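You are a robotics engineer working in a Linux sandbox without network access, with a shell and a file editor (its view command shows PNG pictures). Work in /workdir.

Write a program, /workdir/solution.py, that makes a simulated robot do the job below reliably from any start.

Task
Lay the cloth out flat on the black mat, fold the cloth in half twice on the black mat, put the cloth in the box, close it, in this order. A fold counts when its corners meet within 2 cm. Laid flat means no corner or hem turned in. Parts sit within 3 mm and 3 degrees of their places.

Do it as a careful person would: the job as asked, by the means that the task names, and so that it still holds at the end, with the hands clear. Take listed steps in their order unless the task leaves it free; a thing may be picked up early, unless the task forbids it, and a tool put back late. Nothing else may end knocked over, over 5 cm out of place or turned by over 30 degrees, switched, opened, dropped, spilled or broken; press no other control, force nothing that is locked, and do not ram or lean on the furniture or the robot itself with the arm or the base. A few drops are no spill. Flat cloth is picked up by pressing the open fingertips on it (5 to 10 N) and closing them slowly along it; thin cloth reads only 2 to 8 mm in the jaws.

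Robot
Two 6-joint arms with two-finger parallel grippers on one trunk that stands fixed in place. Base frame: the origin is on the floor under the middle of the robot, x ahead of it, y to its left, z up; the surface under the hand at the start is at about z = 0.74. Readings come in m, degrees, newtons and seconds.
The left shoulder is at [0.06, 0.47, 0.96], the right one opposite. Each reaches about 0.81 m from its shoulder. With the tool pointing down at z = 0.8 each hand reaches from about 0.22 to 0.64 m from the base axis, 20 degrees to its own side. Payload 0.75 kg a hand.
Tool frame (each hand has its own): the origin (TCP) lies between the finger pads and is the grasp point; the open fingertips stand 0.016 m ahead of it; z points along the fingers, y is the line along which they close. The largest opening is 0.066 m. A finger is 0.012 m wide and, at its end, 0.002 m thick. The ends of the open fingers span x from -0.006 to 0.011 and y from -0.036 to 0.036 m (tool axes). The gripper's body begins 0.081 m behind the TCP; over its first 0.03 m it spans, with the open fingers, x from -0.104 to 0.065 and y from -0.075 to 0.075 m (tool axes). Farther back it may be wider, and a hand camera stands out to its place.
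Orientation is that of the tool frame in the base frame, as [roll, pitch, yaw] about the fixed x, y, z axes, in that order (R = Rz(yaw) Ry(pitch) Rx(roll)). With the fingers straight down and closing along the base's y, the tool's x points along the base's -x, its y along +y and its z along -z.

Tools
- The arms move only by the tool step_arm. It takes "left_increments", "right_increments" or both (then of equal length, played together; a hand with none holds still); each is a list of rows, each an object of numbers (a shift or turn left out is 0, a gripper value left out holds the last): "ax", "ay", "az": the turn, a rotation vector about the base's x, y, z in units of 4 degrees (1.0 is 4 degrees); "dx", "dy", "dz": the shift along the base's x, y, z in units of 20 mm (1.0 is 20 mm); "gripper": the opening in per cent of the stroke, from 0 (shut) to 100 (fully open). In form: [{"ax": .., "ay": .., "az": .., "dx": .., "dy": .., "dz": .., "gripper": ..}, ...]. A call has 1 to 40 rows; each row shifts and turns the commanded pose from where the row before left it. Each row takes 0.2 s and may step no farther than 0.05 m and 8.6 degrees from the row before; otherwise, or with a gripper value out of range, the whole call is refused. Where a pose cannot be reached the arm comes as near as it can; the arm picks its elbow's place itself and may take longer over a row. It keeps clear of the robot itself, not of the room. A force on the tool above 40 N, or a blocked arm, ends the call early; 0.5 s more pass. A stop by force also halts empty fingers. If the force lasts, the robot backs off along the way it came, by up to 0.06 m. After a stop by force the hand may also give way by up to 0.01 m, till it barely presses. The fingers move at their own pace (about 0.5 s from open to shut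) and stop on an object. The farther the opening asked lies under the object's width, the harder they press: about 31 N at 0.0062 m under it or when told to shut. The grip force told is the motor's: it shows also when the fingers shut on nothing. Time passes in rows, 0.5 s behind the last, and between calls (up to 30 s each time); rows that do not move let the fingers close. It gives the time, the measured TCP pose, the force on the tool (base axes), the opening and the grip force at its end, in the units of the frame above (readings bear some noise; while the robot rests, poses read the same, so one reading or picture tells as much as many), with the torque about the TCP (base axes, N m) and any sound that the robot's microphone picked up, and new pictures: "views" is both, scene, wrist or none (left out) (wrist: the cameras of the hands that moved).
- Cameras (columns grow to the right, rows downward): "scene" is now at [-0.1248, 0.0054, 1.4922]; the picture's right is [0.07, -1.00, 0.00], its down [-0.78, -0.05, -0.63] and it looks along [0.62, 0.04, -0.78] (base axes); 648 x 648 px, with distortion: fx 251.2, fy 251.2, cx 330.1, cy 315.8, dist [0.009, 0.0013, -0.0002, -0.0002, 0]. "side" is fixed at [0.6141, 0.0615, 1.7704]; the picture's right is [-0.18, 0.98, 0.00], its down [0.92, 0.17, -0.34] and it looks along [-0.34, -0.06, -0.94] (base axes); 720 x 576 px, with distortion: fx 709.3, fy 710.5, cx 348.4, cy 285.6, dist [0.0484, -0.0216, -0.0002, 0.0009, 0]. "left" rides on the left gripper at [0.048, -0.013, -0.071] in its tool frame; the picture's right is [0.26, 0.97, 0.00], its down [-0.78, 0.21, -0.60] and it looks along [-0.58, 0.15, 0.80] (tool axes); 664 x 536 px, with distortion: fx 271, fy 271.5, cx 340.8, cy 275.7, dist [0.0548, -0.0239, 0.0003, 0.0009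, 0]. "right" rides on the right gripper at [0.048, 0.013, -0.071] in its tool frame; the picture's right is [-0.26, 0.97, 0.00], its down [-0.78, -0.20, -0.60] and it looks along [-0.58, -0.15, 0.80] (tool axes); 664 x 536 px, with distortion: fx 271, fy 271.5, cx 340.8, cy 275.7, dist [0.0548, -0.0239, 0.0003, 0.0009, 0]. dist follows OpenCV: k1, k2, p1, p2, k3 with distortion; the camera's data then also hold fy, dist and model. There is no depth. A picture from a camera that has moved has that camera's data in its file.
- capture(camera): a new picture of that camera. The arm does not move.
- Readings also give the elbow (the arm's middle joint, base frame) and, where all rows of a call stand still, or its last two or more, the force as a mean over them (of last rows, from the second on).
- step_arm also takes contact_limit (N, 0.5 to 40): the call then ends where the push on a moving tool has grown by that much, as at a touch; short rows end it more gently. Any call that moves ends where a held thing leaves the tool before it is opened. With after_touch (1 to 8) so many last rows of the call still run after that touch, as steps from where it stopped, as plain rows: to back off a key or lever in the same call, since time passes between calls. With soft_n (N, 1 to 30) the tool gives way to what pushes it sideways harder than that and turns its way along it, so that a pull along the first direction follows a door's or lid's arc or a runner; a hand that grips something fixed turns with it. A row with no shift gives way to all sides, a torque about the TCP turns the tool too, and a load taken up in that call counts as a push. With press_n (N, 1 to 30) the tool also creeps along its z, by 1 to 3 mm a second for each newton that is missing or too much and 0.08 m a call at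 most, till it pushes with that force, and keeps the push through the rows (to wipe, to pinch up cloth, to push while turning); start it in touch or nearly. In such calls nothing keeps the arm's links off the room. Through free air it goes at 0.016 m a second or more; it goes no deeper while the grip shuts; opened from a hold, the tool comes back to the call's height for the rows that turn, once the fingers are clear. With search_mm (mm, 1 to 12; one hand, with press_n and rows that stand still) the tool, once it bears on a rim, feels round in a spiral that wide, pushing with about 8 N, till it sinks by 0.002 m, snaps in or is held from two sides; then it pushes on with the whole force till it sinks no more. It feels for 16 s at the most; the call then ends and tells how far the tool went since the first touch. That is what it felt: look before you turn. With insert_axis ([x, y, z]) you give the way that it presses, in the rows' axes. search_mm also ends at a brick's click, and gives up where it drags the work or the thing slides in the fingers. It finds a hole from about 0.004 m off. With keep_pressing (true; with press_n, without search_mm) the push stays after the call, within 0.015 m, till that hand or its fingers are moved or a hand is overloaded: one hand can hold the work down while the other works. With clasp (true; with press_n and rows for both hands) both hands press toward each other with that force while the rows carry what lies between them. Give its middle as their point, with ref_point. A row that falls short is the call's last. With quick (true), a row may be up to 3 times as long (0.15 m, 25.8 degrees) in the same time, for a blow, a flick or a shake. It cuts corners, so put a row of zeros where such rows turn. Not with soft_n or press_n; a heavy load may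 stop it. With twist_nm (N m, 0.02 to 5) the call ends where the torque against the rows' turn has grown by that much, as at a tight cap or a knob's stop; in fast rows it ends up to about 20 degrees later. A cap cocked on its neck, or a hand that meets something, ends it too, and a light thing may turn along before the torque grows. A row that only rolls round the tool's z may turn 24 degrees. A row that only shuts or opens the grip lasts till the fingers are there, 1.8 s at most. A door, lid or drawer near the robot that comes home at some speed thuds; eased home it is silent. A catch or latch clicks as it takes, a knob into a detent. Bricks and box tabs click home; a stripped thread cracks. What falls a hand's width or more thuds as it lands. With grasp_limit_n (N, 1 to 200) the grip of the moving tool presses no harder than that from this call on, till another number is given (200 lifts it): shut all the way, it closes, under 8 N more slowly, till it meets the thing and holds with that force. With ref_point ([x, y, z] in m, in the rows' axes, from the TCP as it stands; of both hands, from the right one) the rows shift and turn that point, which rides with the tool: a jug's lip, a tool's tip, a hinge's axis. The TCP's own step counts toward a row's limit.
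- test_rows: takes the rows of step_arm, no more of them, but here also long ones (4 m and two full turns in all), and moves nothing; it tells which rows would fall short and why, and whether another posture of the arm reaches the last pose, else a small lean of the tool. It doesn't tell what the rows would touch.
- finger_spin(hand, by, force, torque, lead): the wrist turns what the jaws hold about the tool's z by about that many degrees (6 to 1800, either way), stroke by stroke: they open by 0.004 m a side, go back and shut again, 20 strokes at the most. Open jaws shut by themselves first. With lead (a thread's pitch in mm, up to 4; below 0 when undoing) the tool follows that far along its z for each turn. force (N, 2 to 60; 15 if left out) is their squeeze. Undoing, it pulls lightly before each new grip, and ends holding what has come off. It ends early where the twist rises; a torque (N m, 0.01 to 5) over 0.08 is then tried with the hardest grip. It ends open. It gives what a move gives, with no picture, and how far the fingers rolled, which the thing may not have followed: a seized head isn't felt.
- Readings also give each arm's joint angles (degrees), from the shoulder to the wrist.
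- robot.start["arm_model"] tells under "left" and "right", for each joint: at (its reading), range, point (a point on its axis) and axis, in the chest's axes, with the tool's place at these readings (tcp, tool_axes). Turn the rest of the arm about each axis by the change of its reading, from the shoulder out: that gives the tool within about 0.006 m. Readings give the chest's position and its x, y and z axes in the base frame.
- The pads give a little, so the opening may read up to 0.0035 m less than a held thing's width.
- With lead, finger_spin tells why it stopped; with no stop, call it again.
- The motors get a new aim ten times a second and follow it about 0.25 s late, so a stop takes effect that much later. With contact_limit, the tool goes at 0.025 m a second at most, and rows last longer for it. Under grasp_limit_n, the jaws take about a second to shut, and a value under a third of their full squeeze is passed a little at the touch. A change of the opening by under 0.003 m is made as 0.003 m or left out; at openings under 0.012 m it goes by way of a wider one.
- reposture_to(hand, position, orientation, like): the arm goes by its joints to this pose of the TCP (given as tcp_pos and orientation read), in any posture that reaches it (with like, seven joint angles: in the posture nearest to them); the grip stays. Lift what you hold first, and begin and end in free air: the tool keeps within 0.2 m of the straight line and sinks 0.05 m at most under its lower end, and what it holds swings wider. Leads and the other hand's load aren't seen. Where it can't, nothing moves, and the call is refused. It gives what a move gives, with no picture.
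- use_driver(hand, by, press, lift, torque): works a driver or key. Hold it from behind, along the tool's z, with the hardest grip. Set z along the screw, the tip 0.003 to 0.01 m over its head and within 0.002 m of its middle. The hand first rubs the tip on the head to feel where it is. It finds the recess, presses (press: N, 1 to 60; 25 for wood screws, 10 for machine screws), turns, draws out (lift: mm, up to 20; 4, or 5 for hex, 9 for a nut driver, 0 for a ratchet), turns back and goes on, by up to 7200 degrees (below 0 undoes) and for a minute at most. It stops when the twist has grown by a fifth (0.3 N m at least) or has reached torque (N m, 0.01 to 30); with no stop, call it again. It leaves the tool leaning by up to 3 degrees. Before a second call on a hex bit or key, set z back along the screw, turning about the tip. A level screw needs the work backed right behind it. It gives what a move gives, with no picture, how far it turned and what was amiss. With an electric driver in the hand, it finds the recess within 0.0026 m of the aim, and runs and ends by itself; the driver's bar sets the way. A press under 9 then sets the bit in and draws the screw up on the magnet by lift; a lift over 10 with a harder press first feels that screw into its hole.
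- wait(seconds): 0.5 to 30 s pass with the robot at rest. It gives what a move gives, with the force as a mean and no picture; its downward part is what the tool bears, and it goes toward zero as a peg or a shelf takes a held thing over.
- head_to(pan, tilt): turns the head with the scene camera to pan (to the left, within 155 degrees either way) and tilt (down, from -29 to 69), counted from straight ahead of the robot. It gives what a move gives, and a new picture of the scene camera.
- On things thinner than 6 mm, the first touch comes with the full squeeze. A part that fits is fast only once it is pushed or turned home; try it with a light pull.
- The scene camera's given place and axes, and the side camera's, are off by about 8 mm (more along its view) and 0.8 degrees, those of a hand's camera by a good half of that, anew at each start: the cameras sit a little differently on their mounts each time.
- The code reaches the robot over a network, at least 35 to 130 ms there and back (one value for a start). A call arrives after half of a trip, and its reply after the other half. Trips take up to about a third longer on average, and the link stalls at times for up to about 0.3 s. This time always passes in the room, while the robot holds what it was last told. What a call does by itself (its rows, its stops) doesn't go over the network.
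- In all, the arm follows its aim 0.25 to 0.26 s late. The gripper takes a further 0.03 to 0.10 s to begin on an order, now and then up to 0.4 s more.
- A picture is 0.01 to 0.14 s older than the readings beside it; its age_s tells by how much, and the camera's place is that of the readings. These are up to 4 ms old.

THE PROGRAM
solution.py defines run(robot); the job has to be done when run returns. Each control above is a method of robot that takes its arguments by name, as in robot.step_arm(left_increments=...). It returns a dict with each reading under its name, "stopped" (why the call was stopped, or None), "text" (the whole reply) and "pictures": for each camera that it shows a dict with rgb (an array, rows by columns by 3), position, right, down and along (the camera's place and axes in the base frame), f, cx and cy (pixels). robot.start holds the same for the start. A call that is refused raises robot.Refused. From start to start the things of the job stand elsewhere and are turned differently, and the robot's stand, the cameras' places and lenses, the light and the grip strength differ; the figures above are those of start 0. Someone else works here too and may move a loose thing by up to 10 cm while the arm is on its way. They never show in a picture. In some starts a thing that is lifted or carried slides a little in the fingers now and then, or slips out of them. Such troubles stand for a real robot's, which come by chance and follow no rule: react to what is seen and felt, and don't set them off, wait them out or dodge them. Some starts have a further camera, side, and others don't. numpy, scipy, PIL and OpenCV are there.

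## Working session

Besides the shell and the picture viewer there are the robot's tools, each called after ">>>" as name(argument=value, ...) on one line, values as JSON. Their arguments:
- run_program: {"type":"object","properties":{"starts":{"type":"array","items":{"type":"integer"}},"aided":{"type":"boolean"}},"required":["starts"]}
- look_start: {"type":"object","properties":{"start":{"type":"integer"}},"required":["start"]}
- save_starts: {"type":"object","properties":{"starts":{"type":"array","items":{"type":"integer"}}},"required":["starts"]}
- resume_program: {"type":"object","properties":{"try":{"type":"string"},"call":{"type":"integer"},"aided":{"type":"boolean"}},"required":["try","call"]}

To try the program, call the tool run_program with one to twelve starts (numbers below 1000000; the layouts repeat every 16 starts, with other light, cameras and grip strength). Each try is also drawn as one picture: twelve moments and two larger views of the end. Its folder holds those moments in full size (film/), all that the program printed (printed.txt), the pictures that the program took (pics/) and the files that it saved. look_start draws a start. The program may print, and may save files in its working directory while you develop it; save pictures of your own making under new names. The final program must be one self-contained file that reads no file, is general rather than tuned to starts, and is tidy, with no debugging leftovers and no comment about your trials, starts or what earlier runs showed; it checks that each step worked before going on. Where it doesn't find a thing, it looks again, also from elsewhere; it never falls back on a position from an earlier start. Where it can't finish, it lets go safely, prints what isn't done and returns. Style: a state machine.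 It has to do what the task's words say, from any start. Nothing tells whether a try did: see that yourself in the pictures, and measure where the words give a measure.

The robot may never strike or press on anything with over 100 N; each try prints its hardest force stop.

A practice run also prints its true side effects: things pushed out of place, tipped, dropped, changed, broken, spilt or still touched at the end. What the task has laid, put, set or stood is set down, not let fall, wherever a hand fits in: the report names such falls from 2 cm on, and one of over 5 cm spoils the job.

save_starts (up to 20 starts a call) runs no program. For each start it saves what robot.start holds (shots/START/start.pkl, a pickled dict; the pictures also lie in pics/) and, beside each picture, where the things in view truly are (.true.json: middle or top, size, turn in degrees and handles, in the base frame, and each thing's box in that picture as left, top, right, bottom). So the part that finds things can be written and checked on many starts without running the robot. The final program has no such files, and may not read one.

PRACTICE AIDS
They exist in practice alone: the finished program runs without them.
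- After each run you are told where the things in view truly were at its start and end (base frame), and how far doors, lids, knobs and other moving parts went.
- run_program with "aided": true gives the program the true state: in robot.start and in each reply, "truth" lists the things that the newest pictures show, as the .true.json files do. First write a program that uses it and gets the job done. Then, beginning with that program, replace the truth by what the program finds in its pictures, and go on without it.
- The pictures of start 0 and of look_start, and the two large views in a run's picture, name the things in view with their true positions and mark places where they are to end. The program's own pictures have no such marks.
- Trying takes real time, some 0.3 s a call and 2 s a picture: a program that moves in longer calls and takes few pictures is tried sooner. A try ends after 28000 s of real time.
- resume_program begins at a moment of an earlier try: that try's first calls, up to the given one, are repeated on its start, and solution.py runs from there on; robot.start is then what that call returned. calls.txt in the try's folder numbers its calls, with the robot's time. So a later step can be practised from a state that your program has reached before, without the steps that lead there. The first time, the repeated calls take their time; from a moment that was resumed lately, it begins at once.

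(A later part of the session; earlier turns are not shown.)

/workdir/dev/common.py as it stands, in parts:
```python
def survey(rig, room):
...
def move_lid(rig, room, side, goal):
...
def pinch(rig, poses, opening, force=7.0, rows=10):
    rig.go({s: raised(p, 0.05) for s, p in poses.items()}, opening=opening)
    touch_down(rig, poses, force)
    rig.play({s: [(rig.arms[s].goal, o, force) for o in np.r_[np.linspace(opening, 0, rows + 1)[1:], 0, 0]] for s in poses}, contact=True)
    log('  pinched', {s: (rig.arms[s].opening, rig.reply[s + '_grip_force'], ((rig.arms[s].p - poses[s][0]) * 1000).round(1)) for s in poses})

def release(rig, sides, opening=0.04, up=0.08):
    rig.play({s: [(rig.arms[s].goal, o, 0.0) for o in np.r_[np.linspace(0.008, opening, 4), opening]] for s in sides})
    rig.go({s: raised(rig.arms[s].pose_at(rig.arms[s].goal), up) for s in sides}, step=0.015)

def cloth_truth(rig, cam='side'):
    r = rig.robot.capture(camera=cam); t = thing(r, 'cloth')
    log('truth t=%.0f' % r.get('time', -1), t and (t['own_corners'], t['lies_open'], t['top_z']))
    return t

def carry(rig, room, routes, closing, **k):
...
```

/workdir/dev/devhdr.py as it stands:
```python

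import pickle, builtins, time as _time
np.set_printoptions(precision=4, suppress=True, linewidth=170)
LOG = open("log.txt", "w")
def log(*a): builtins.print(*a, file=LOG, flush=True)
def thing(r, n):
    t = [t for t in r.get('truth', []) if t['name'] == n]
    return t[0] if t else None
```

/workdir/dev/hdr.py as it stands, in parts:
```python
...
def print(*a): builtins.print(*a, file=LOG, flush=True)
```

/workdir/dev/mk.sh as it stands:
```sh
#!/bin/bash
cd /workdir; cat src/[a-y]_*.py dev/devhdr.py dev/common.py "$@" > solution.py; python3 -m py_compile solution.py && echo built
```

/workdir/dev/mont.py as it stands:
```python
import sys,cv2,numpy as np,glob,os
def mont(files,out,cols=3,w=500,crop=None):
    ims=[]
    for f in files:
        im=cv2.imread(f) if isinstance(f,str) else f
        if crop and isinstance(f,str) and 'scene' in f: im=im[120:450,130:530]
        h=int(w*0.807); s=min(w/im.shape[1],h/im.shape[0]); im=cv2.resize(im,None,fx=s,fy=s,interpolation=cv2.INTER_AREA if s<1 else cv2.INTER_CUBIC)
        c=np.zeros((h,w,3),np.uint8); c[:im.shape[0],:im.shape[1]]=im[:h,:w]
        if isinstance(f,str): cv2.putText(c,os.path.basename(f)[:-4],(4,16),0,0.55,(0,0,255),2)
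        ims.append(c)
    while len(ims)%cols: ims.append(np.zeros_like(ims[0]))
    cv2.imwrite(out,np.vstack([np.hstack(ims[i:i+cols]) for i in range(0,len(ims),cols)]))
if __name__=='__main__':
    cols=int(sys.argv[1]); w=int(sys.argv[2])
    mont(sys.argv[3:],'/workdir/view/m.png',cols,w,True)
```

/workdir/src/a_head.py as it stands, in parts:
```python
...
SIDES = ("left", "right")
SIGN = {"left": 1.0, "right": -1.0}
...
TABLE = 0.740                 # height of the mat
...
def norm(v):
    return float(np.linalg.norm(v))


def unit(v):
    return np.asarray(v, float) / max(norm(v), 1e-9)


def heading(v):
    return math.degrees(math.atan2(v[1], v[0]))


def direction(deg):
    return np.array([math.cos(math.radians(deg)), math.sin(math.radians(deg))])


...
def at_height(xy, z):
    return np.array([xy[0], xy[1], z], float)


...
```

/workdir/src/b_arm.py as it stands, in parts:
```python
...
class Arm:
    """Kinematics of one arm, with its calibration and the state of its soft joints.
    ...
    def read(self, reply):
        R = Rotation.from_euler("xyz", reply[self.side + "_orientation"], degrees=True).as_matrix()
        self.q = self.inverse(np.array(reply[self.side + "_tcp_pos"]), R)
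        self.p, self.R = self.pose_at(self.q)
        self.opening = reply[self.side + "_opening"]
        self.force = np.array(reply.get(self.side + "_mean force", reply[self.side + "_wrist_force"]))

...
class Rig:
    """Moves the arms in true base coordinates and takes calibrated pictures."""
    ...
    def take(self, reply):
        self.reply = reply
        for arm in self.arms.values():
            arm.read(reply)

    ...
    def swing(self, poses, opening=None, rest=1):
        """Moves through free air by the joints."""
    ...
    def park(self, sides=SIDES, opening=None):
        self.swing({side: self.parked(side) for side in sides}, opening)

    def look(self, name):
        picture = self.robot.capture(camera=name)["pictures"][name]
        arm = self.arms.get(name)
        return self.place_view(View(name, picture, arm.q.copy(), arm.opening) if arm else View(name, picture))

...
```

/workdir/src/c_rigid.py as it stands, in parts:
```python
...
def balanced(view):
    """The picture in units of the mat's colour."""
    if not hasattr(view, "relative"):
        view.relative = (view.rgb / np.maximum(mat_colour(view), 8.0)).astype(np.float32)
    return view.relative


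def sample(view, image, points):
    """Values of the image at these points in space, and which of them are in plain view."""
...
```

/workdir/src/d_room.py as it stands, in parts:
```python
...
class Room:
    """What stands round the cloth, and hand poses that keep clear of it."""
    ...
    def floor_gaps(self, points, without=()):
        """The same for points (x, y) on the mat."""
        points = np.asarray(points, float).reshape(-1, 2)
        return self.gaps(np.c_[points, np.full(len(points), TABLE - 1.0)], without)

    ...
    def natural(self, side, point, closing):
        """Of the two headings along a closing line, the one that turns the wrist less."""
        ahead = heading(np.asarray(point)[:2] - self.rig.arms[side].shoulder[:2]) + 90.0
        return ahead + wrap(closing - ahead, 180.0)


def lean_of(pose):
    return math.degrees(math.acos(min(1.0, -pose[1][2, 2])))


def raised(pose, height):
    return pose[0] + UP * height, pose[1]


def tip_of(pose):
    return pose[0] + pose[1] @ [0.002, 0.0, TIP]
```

View /workdir/view/m.png

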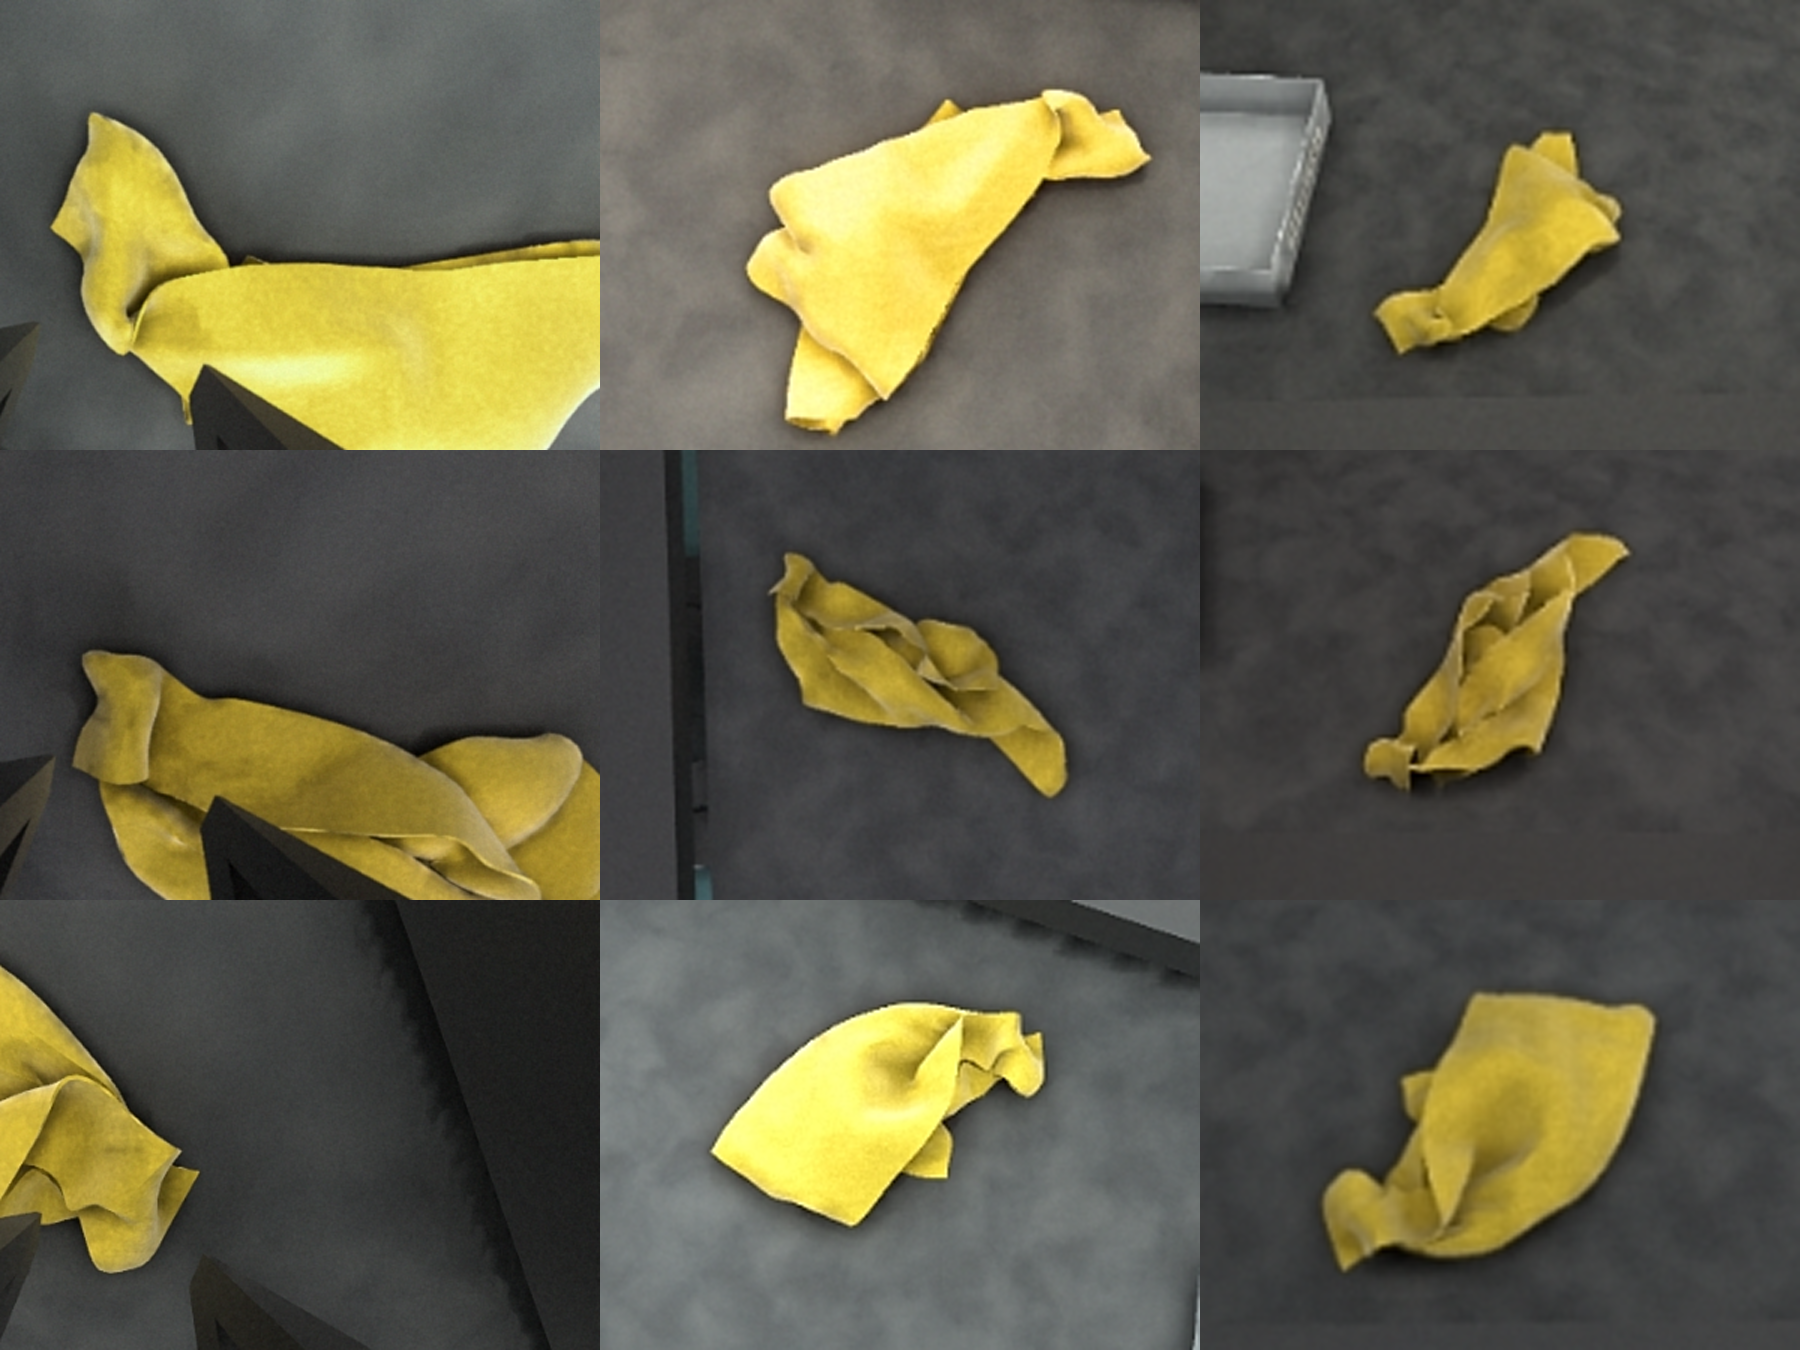

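```bash
cd /workdir && sed -n 40,52p runs/010_start8/calls.txt | cut -c1-150; cat >> dev/common.py <<'E'

def save_state(rig, room, tag='state', extra=None):
    arms = {}
    for s, a in rig.arms.items():
        d = dict(a.__dict__); d['lens'] = {k: v for k, v in a.lens.items() if k != 'rgb'}; arms[s] = d
    pickle.dump(dict(arms=arms, scene=rig.scene_error, places=room.places, extra=extra, t=rig.reply['time']), open(tag + '.pkl', 'wb'))
    log('SAVED', tag, 'time', rig.reply['time'])

def load_state(robot):
    import base64
    st = pickle.loads(base64.b64decode(STATE))
    rig = Rig.__new__(Rig); rig.robot = robot; rig.arms = {}; rig.scene_error = st['scene']; rig.stopped = None
    for s, d in st['arms'].items():
        a = Arm.__new__(Arm); a.__dict__.update(d); rig.arms[s] = a
    rig.take(robot.wait(seconds=0.5))
    room = Room(rig); room.places = st['places']
    return rig, room, st['extra']
E
cat > dev/mkr.sh <<'E'
#!/bin/bash
# mkr.sh RUN TAG files...
cd /workdir; run=$1; tag=$2; shift; shift
python3 - <<P
import base64,pickle,re
b=open('runs/$run/$tag.pkl','rb').read(); t=pickle.loads(b)['t']
open('dev/_state.py','w').write('STATE=%r\n'%base64.b64encode(b).decode())
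print('time',t)
for l in open('runs/$run/calls.txt'):
    if re.search(r'\b%s\b'%re.escape('%.1f'%t),l[:60]): print(l[:100].rstrip())
P
dev/mk.sh dev/_state.py "$@"
E
chmod +x dev/mkr.sh; head -3 runs/010_start8/calls.txt | cut -c1-200
```

```text
40 65.4 s step_arm
41 68.5 s step_arm
42 70.3 s step_arm
43 71.9 s step_arm
44 73.6 s step_arm
45 75.4 s step_arm
46 75.5 s capture
47 75.5 s capture
48 79.3 s step_arm
49 79.4 s capture
50 80.8 s step_arm
51 81.9 s step_arm
52 83.3 s step_arm
1 2.8 s step_arm
2 4.0 s head_to
3 4.1 s capture
```

```bash
cd /workdir && cat >> dev/common.py <<'E'

def yellow(view):
    im = balanced(view)
    return ((im[..., 0] - im[..., 2]) > 0.35 * im[..., 0] + 0.15) & (im[..., 1] > 0.72 * im[..., 0]) & view.free

def corner_dir(view, m, c):
    a = np.radians(np.arange(0, 360, 10)); d = np.c_[np.cos(a), np.sin(a)]
    v = np.mean([sample(view, m.astype(np.float32), np.c_[c[:2] + d * r, np.full(36, c[2])])[0] for r in (0.015, 0.025, 0.035)], axis=0)
    return v.mean(), unit(v @ d)

def gpose(room, s, g, h, opening, slack=(0, 15, -15, 30, -30, 45, -45, 60, -60, 90), least=0):
    for dh in slack:
        cl = room.natural(s, g, h + dh)
        pose = room.pose(s, at_height(g, TABLE), cl, opening, least=least)
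        if pose: return pose, cl
    return None, None

def tips(rig): return {s: tip_of((a.p, a.R)) for s, a in rig.arms.items()}
E
cat > dev/e9.py <<'E'
def run(robot):
    rig = Rig(robot); room = Room(rig)
    survey(rig, room)
    move_lid(rig, room, 'right', np.array([0.36, -0.46, 0.0]))
    for it in range(6):
        rig.park()
        save_state(rig, room, 's%d' % it)
        t = cloth_truth(rig); sc = rig.look('scene'); m = yellow(sc)
        if t['lies_open'] > 0.9: break
        oc = np.array(t['own_corners']); cen = np.array(t['centre'][:2])
        ex = [corner_dir(sc, m, c) for c in oc]; log('exposed', ex)
        bad = np.array([e[0] + 10 * (c[2] - 0.741) for e, c in zip(ex, oc)])
        i = int(np.argmin([max(bad[k], bad[(k + 1) % 4]) - norm(oc[k] - oc[(k + 1) % 4]) for k in range(4)])); j = (i + 1) % 4
        if oc[i, 1] < oc[j, 1]: i, j = j, i
        d = norm(oc[i] - oc[j]); log('pair', i, j, d, bad)
        if d < 0.19 or max(bad[i], bad[j]) > 0.6:
            k = int(np.argmin(np.where(np.isin(np.arange(4), (i, j)), 0, 9) + np.linalg.norm(oc[:, :2] - cen, axis=1) * -1 + 2 * (bad > 0.6)))
            o = i + j - k
            g = oc[k, :2] + ex[k][1] * 0.018
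            for s in (SIDES if g[1] > -0.03 else SIDES[::-1]):
                pose, cl = gpose(room, s, g, heading(ex[k][1]), 0.04)
                if pose: break
            rig.swing({s: raised(pose, 0.12)}, opening=0.04); pinch(rig, {s: pose}, 0.04)
            best = None
            for a in range(0, 360, 10):
                e = oc[o, :2] + direction(a) * 0.23
                if 0.26 < e[0] < 0.62 and room.floor_gaps(e)[0] > 0.05 and room.pose(s, at_height(e, TABLE), cl):
                    c = norm(e - g) - 0.5 * norm(e - cen)
                    if best is None or c < best[0]: best = (c, e)
            e = best[1]
            carry(rig, room, {s: [at_height(g, 0.80), at_height(e, 0.80), at_height(e, 0.745)]}, {s: cl}, step=0.02)
            release(rig, [s]); continue
        P, CL, G = {}, {}, {}
        for s, k in (('left', i), ('right', j)):
            G[s] = oc[k, :2] + ex[k][1] * 0.018
            P[s], CL[s] = gpose(room, s, G[s], heading(ex[k][1]), 0.04)
        log(G, CL, {s: p and lean_of(p) for s, p in P.items()})
        rig.swing({s: raised(p, 0.12) for s, p in P.items()}, opening=0.04); pinch(rig, P, 0.04)
        rig.look('left'); rig.look('right')
        yc = -0.10; h = 0.10
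        carry(rig, room, {s: [at_height(G[s], 0.88)] for s in SIDES}, CL, step=0.02)
        CL = {s: room.natural(s, [0.45, yc], 90 + 45 * SIGN[s]) for s in SIDES}
        carry(rig, room, {s: [[0.50, yc + h * SIGN[s], 1.08]] for s in SIDES}, CL, step=0.02)
        while h < 0.16:
            h += 0.006
            carry(rig, room, {s: [[0.50, yc + h * SIGN[s], 1.08]] for s in SIDES}, CL)
            T = tips(rig); lag = 2 * h - norm(T['left'] - T['right'])
            log('stretch', h, round(lag * 1000, 1), rig.arms['left'].force, rig.arms['right'].force)
            if lag > 0.009: break
        cloth_truth(rig); rig.look('scene')
        h = norm(T['left'] - T['right']) / 2 - 0.002
        carry(rig, room, {s: [[x, yc + h * SIGN[s], z] for x, z in ((0.62, 1.03), (0.56, 0.95), (0.44, 0.82), (0.34, 0.765), (0.27, 0.745))] for s in SIDES}, CL, step=0.02)
        cloth_truth(rig)
        release(rig, SIDES); rig.look('left'); rig.look('right')
E
dev/mk.sh dev/e9.py
```

```text
built
```

>>> run_program(starts=[0,8,20,22], aided=true)

```text
start 0: the program ran to its end; ended at 306 s after 175 calls; force stops 0; side effects: none; picture: runs/011_start0/film.png
truly, at the start (base frame, m): cloth middle [0.454, 0.008, 0.764], its own corners [[0.368, 0.081, 0.741], [0.45, -0.004, 0.741], [0.454, -0.095, 0.751], [0.493, 0.087, 0.741]], 21% lying open; box top [0.416, 0.294, 0.744], turned -4.0 degrees; cloth box middle [0.416, 0.294, 0.77], turned -4.0 degrees; box lid middle [0.383, -0.254, 0.759], turned 94.0 degrees
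truly, at the end (base frame, m): cloth middle [0.371, -0.097, 0.747], its own corners [[0.264, 0.039, 0.741], [0.491, 0.013, 0.741], [0.487, -0.265, 0.741], [0.283, -0.197, 0.742]], 71% lying open; black mat top [0.483, 0.03, 0.74], turned -90.0 degrees; box top [0.416, 0.294, 0.744], turned -4.0 degrees; cloth box middle [0.416, 0.294, 0.77], turned -4.0 degrees; box lid middle [0.36, -0.458, 0.759], turned 89.0 degrees

start 8: the program ran to its end; ended at 151 s after 88 calls; force stops 0; side effects: none; picture: runs/011_start8/film.png
truly, at the start (base frame, m): cloth middle [0.515, 0.004, 0.765], its own corners [[0.417, 0.065, 0.741], [0.496, -0.016, 0.741], [0.524, -0.073, 0.741], [0.528, 0.066, 0.741]], 20% lying open; black mat top [0.533, -0.02, 0.74], turned -90.0 degrees; box top [0.467, 0.376, 0.744], turned -169.0 degrees; cloth box middle [0.467, 0.376, 0.77], turned -169.0 degrees; box lid middle [0.484, -0.312, 0.759], turned 31.0 degrees
truly, at the end (base frame, m): cloth middle [0.405, -0.113, 0.742], its own corners [[0.565, 0.044, 0.742], [0.559, -0.264, 0.741], [0.287, -0.231, 0.741], [0.264, 0.028, 0.75]], 97% lying open; black mat top [0.533, -0.02, 0.74], turned -90.0 degrees; box top [0.467, 0.376, 0.744], turned -169.0 degrees; cloth box middle [0.467, 0.376, 0.77], turned -169.0 degrees; box lid middle [0.361, -0.463, 0.759], turned 1.0 degrees

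start 20: the program ran to its end; ended at 256 s after 140 calls; force stops 0; side effects: none; picture: runs/011_start20/film.png
truly, at the start (base frame, m): cloth middle [0.455, -0.025, 0.768], its own corners [[0.396, 0.062, 0.741], [0.44, -0.027, 0.741], [0.417, -0.121, 0.741], [0.533, 0.057, 0.75]], 18% lying open; black mat top [0.483, 0.03, 0.74], turned -90.0 degrees; box top [0.463, 0.39, 0.744], turned -78.0 degrees; cloth box middle [0.463, 0.39, 0.77], turned -78.0 degrees; box lid middle [0.455, -0.33, 0.759], turned 24.0 degrees
truly, at the end (base frame, m): cloth middle [0.525, 0.074, 0.758], its own corners [[0.421, 0.048, 0.781], [0.446, -0.019, 0.741], [0.52, -0.011, 0.749], [0.598, 0.22, 0.741]], 31% lying open; black mat top [0.483, 0.03, 0.74], turned -90.0 degrees; box top [0.463, 0.39, 0.744], turned -78.0 degrees; cloth box middle [0.463, 0.39, 0.77], turned -78.0 degrees; box lid middle [0.359, -0.462, 0.759], turned 0.0 degrees; swabs carton middle [0.723, 0.483, 0.845], turned -92.0 degrees; polish carton middle [0.723, 0.477, 0.775], turned -90.0 degrees

start 22: the program ran to its end; ended at 287 s after 154 calls; force stops 0; side effects: none; picture: runs/011_start22/film.png
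truly, at the start (base frame, m): cloth middle [0.406, -0.037, 0.765], its own corners [[0.328, 0.036, 0.741], [0.4, -0.056, 0.741], [0.419, -0.142, 0.741], [0.401, 0.059, 0.749]], 19% lying open; black mat top [0.533, -0.02, 0.74], turned -90.0 degrees; box top [0.395, 0.281, 0.744], turned 45.0 degrees; cloth box middle [0.395, 0.281, 0.77], turned 45.0 degrees; box lid middle [0.475, -0.324, 0.759], turned -82.0 degrees
truly, at the end (base frame, m): cloth middle [0.408, -0.084, 0.744], its own corners [[0.263, -0.245, 0.759], [0.273, 0.044, 0.741], [0.555, 0.076, 0.75], [0.558, -0.225, 0.751]], 95% lying open; black mat top [0.533, -0.02, 0.74], turned -90.0 degrees; box top [0.395, 0.281, 0.744], turned 45.0 degrees; cloth box middle [0.395, 0.281, 0.77], turned 45.0 degrees; box lid middle [0.388, -0.317, 0.759], turned -75.0 degrees
```

```bash
cd /workdir; cut -c1-210 runs/011_start8/log.txt | sed 's/np.float64//g; s/array//g' | tail -42; for s in 0 20 22; do echo; grep -E "truth|pair|pinched" runs/011_start$s/log.txt | cut -c1-170| sed 's/np.float64//g; s/array//g'; done; python3 dev/mont.py 4 480 $(ls runs/011_start8/pics/*.png | tail -12)
```

```text
survey {'lid': ([ 0.4814, -0.3107, 30.6248]), 'box': ([ 0.4617,  0.3784, 10.6756])} [1 1 1 1 1 1 1 1 1 1 1 1 1 1 1 1 1 1 1 1]
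lid grip 0.0
lid held 0.0175 21.0
put margin 19.75490618404437
carried 0.0175 [-1.0311  0.3293 36.1042]
put 0.0175 [-1.1701 -1.6984 -0.8502] [ 1.1 -0.2  9. ]
SAVED s0 time 76.4
truth t=-1 ([[0.417, 0.065, 0.741], [0.496, -0.016, 0.741], [0.524, -0.073, 0.741], [0.528, 0.066, 0.741]], 0.2, 0.819)
exposed [((0.20059241457587648), ([ 0.9887, -0.15  ])), ((0.9015282059981432), ([0.1338, 0.991 ])), ((0.2877646097729501), ([0.6499, 0.76  ])), ((0.5422938
pair 3 2 0.13905754204644927 [0.2006 0.9015 0.2878 0.5423]
  touch {'right': ((0.9), ([2.3, 1.6, 4.1]), ([-3.6, -5.1, 12.7]))}
  pinched {'right': (0.0032, 8.6, ([0.8, 4. , 3.5]))}
  carried True {'right': (([ 0.567, -0.163,  0.747]), 0.0028, 3)} 
SAVED s1 time 104.1
truth t=-1 ([[0.464, 0.025, 0.765], [0.482, -0.038, 0.741], [0.552, -0.182, 0.741], [0.564, 0.028, 0.741]], 0.28, 0.785)
exposed [((0.18258828514087433), ([-0.3336, -0.9427])), ((0.9450319286534449), ([-0.6208, -0.784 ])), ((0.3046909568394758), ([0.7425, 0.6698])), ((0.34307
pair 3 2 0.21034257771549722 [0.4226 0.945  0.3047 0.3431]
{'left': ([0.5665, 0.0102]), 'right': ([ 0.5654, -0.1699])} {'left': 68.12887719599915, 'right': 42.0542791689965} {'left': 36.000000000000014, 'right': 9.000000000000025}
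  touch {'left': ((2.7), ([-0. ,  1.8,  0.3]), ([  9.4, -11.4,   8.6])), 'right': ((0.9), ([3.9, 3.4, 5.7]), ([-2.4, -1.8,  4.3]))}
  touch {'left': ((0.0), ([-0.1,  2. ,  0.2]), ([  9.9, -10.9,   9.1])), 'right': ((0.2), ([3.3, 3.4, 5.5]), ([-9.7, -6.8,  4.6]))}
  pinched {'left': (0.0035, 21.3, ([-3.7, -0.9,  1. ])), 'right': (0.0024, 6.0, ([4.3, 4.8, 4.6]))}
  carried True {'left': (([0.569, 0.013, 0.888]), 0.0024, 27), 'right': (([ 0.565, -0.169,  0.888]), 0.0024, 0)} 
  carried True {'left': (([ 0.497, -0.001,  1.082]), 0.0024, 36), 'right': (([ 0.503, -0.202,  1.079]), 0.0024, 6)} 
  carried True {'left': (([0.501, 0.003, 1.078]), 0.0024, 36), 'right': (([ 0.499, -0.206,  1.081]), 0.0024, 3)} 
stretch 0.10600000000000001 2.3 [ 10.  -11.3   5.1] [-8.4 -4.5 -4.6]
  carried True {'left': (([0.5  , 0.014, 1.091]), 0.0024, 33), 'right': (([ 0.5  , -0.212,  1.077]), 0.0024, 3)} 
stretch 0.11200000000000002 -2.2 [-7.3  7.9 -5.5] [10.7  7.2  4.4]
  carried True {'left': (([0.5  , 0.016, 1.078]), 0.0024, 33), 'right': (([ 0.5  , -0.217,  1.08 ]), 0.0024, 3)} 
stretch 0.11800000000000002 2.8 [ 10.6 -11.    4.7] [10.4  6.7  6.1]
  carried True {'left': (([0.5  , 0.024, 1.085]), 0.0024, 33), 'right': (([ 0.5  , -0.225,  1.081]), 0.0024, 3)} 
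stretch 0.12400000000000003 -1.3 [  9.9 -11.1   5.3] [12.1  6.9  5.6]
  carried True {'left': (([0.498, 0.029, 1.09 ]), 0.0021, 30), 'right': (([ 0.499, -0.228,  1.081]), 0.0024, 3)} 
stretch 0.13000000000000003 3.2 [-7.9  5.  -5.4] [11.4  7.4  6.1]
  carried True {'left': (([0.498, 0.032, 1.079]), 0.0021, 30), 'right': (([ 0.498, -0.231,  1.083]), 0.0024, 0)} 
stretch 0.13600000000000004 9.6 [ 10.1 -13.4   4.9] [-10.6  -1.3  -8.1]
truth t=-1 ([[0.5, 0.054, 0.813], [0.527, -0.243, 0.798], [0.494, -0.241, 1.069], [0.496, 0.024, 1.079]], 0.12, 1.096)
  carried True {'left': (([0.274, 0.03 , 0.753]), 0.0021, 0), 'right': (([ 0.272, -0.233,  0.746]), 0.0028, 0)} 
truth t=-1 ([[0.565, 0.044, 0.742], [0.559, -0.264, 0.741], [0.282, -0.24, 0.741], [0.274, 0.025, 0.752]], 0.95, 0.763)
SAVED s2 time 150.6
truth t=-1 ([[0.565, 0.044, 0.742], [0.559, -0.264, 0.741], [0.287, -0.231, 0.741], [0.264, 0.028, 0.75]], 0.97, 0.755)

truth t=-1 ([[0.368, 0.081, 0.741], [0.45, -0.004, 0.741], [0.454, -0.095, 0.751], [0.493, 0.087, 0.741]], 0.21, 0.809)
pair 3 2 0.18640010729610645 [0.2699 0.9536 0.4021 0.4457]
  pinched {'right': (0.0034, 10.4, ([ 3.9, -0.1,  1.9]))}
truth t=-1 ([[0.368, 0.081, 0.741], [0.45, -0.004, 0.741], [0.448, -0.146, 0.756], [0.508, 0.074, 0.741]], 0.27, 0.805)
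pair 0 3 0.14017489076150552 [0.265  1.     0.5522 0.4184]
  pinched {'left': (0.0025, 31.1, ([-2.2,  0.1,  3.6]))}
truth t=-1 ([[0.269, 0.134, 0.741], [0.439, 0.003, 0.741], [0.44, -0.143, 0.757], [0.49, 0.097, 0.741]], 0.38, 0.782)
pair 3 2 0.24567458150976873 [0.2857 1.     0.5313 0.5913]
  pinched {'left': (0.0023, 15.2, ([5. , 2. , 3.6])), 'right': (0.0023, 30.9, ([-0.4, -0.9,  2.1]))}
truth t=-1 ([[0.504, 0.039, 0.802], [0.509, -0.216, 0.812], [0.493, -0.209, 1.092], [0.517, 0.005, 1.07]], 0.13, 1.097)
truth t=-1 ([[0.562, 0.024, 0.741], [0.532, -0.254, 0.742], [0.271, -0.21, 0.764], [0.292, 0.007, 0.747]], 0.8, 0.77)
truth t=-1 ([[0.56, 0.025, 0.741], [0.532, -0.254, 0.742], [0.248, -0.219, 0.741], [0.287, -0.002, 0.754]], 0.85, 0.769)
pair 0 1 0.28040328100790834 [0.3005 0.318  0.5679 1.1178]
  pinched {'left': (0.002, 12.8, ([-5.3, -5.3,  3.1])), 'right': (0.0031, 10.2, ([-0.9,  7.9,  0.5]))}
truth t=-1 ([[0.504, 0.035, 1.079], [0.495, -0.232, 1.074], [0.417, -0.217, 0.806], [0.483, 0.049, 0.819]], 0.13, 1.089)
truth t=-1 ([[0.28, 0.036, 0.757], [0.274, -0.235, 0.749], [0.502, -0.18, 0.741], [0.54, 0.028, 0.741]], 0.75, 0.769)
truth t=-1 ([[0.253, 0.033, 0.75], [0.27, -0.238, 0.752], [0.502, -0.18, 0.741], [0.538, 0.029, 0.741]], 0.81, 0.774)
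pair 0 1 0.27154005229431627 [0.5029 0.4484 0.9721 0.53  ]
  pinched {'left': (0.002, 30.8, ([-0.7, -1. ,  3.3])), 'right': (0.0031, 31.2, ([ 3.4, 10.8,  2.8]))}
truth t=-1 ([[0.492, 0.025, 1.072], [0.499, -0.222, 1.102], [0.502, -0.267, 0.843], [0.496, 0.022, 0.839]], 0.15, 1.118)
truth t=-1 ([[0.269, 0.026, 0.754], [0.281, -0.223, 0.775], [0.484, -0.247, 0.745], [0.537, 0.019, 0.741]], 0.78, 0.792)
truth t=-1 ([[0.255, 0.035, 0.741], [0.257, -0.238, 0.753], [0.484, -0.247, 0.744], [0.537, 0.019, 0.741]], 0.84, 0.769)
pair 0 3 0.2824535360019414 [0.3509 0.559  0.4019 0.5328]
  pinched {'left': (0.0043, 10.3, ([ 1.9, -1.8,  3.2])), 'right': (0.002, 31.3, ([0.6, 2.5, 0. ]))}
truth t=-1 ([[0.498, 0.014, 1.065], [0.441, 0.019, 0.828], [0.464, -0.266, 0.857], [0.484, -0.198, 1.064]], 0.17, 1.095)
truth t=-1 ([[0.27, 0.02, 0.744], [0.491, 0.013, 0.741], [0.487, -0.265, 0.741], [0.278, -0.202, 0.743]], 0.69, 0.766)

truth t=-1 ([[0.396, 0.062, 0.741], [0.44, -0.027, 0.741], [0.417, -0.121, 0.741], [0.533, 0.057, 0.75]], 0.18, 0.811)
pair 3 2 0.2126522983651952 [0.2193 0.9747 0.2303 0.3327]
  pinched {'left': (0.0116, 0.1, ([-4.1, -6.3,  2.2])), 'right': (0.0072, 0.2, ([6.4, 0.2, 2.4]))}
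truth t=-1 ([[0.396, 0.061, 0.741], [0.44, -0.027, 0.741], [0.426, -0.113, 0.748], [0.533, 0.061, 0.741]], 0.19, 0.805)
truth t=-1 ([[0.396, 0.061, 0.741], [0.44, -0.027, 0.741], [0.426, -0.113, 0.748], [0.533, 0.061, 0.741]], 0.19, 0.805)
truth t=-1 ([[0.396, 0.061, 0.741], [0.44, -0.027, 0.741], [0.426, -0.113, 0.748], [0.533, 0.061, 0.741]], 0.19, 0.805)
pair 3 0 0.137 [0.2269 0.9667 0.392  0.2925]
  pinched {'left': (0.0024, 14.4, ([-9.4, -8.9,  1.7]))}
truth t=-1 ([[0.403, 0.044, 0.758], [0.44, -0.022, 0.746], [0.484, -0.031, 0.76], [0.618, 0.149, 0.742]], 0.27, 0.796)
pair 3 0 0.239804086704126 [0.7615 0.5798 0.8467 0.3752]
  pinched {'left': (0.0028, 25.9, ([ -4.6, -10.7,   0.9]))}
truth t=-1 ([[0.406, 0.045, 0.763], [0.437, -0.023, 0.744], [0.485, -0.03, 0.758], [0.625, 0.13, 0.742]], 0.27, 0.794)
pair 3 0 0.23585376825482351 [0.8766 0.4905 0.8569 0.5284]
  pinched {'left': (0.0028, 32.6, ([ 1.4, -6.8,  1. ]))}
truth t=-1 ([[0.41, 0.046, 0.771], [0.446, -0.019, 0.741], [0.501, -0.019, 0.744], [0.604, 0.173, 0.744]], 0.28, 0.794)
pair 3 2 0.21788299612406653 [1.0352 0.4591 0.7104 0.5794]
  pinched {'left': (0.0028, 16.2, ([-1. , -4.1,  2. ]))}
truth t=-1 ([[0.421, 0.048, 0.781], [0.446, -0.019, 0.741], [0.51, -0.016, 0.749], [0.618, 0.188, 0.742]], 0.3, 0.793)
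pair 3 2 0.23093072554339755 [1.2469 0.4194 0.6732 0.5614]
  pinched {'left': (0.002, 33.0, ([-0.2, -0.7,  1.7]))}

truth t=-1 ([[0.328, 0.036, 0.741], [0.4, -0.056, 0.741], [0.419, -0.142, 0.741], [0.401, 0.059, 0.749]], 0.19, 0.805)
pair 3 2 0.20196286787427037 [0.203  0.9289 0.2131 0.496 ]
  pinched {'left': (0.0025, 33.2, ([ 0.4, -5.5,  2.4])), 'right': (0.0044, 6.6, ([0.6, 2. , 7.6]))}
truth t=-1 ([[0.566, 0.024, 0.807], [0.495, -0.201, 0.794], [0.481, -0.218, 1.078], [0.491, 0.005, 1.088]], 0.11, 1.095)
truth t=-1 ([[0.55, -0.003, 0.751], [0.535, -0.237, 0.741], [0.291, -0.216, 0.741], [0.269, -0.001, 0.766]], 0.74, 0.776)
truth t=-1 ([[0.551, 0.0, 0.751], [0.534, -0.237, 0.741], [0.289, -0.219, 0.741], [0.263, -0.005, 0.762]], 0.75, 0.765)
pair 2 1 0.24566033460858108 [0.6828 0.3041 0.3235 0.929 ]
  pinched {'left': (0.0212, 0.4, ([ 8.4, -0.6,  1.6])), 'right': (0.0184, 1.4, ([-0.4,  6.7,  6.1]))}
truth t=-1 ([[0.551, 0.0, 0.751], [0.528, -0.236, 0.741], [0.292, -0.218, 0.75], [0.26, -0.005, 0.761]], 0.75, 0.765)
truth t=-1 ([[0.551, 0.0, 0.751], [0.528, -0.236, 0.741], [0.283, -0.216, 0.751], [0.26, -0.005, 0.761]], 0.75, 0.765)
truth t=-1 ([[0.551, 0.0, 0.751], [0.528, -0.237, 0.741], [0.284, -0.216, 0.751], [0.26, -0.005, 0.761]], 0.75, 0.765)
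pair 2 1 0.2451060994753089 [0.6851 0.3751 0.3536 0.9207]
  pinched {'left': (0.012, 28.6, ([ 3.8, -0.9,  1.3])), 'right': (0.0087, 4.2, ([-1.9,  6. ,  5.9]))}
truth t=-1 ([[0.527, -0.189, 0.796], [0.487, -0.21, 1.071], [0.488, -0.006, 1.067], [0.494, 0.064, 0.884]], 0.16, 1.099)
truth t=-1 ([[0.546, -0.224, 0.742], [0.269, -0.207, 0.747], [0.266, 0.006, 0.744], [0.462, 0.041, 0.766]], 0.74, 0.782)
truth t=-1 ([[0.542, -0.225, 0.742], [0.242, -0.184, 0.741], [0.264, 0.019, 0.741], [0.462, 0.041, 0.767]], 0.77, 0.773)
pair 1 0 0.3027903565175087 [0.3553 0.3031 0.4162 0.8019]
  pinched {'left': (0.0032, 32.7, ([9.5, 1.5, 1. ])), 'right': (0.0023, 11.9, ([-2.3,  6.3,  6. ]))}
truth t=-1 ([[0.496, -0.248, 1.095], [0.494, 0.036, 1.084], [0.479, 0.078, 0.831], [0.508, -0.215, 0.819]], 0.14, 1.108)
truth t=-1 ([[0.286, -0.24, 0.768], [0.276, 0.043, 0.754], [0.556, 0.077, 0.75], [0.559, -0.225, 0.752]], 0.94, 0.782)
truth t=-1 ([[0.263, -0.245, 0.759], [0.273, 0.044, 0.741], [0.555, 0.076, 0.75], [0.558, -0.225, 0.751]], 0.95, 0.763)
```

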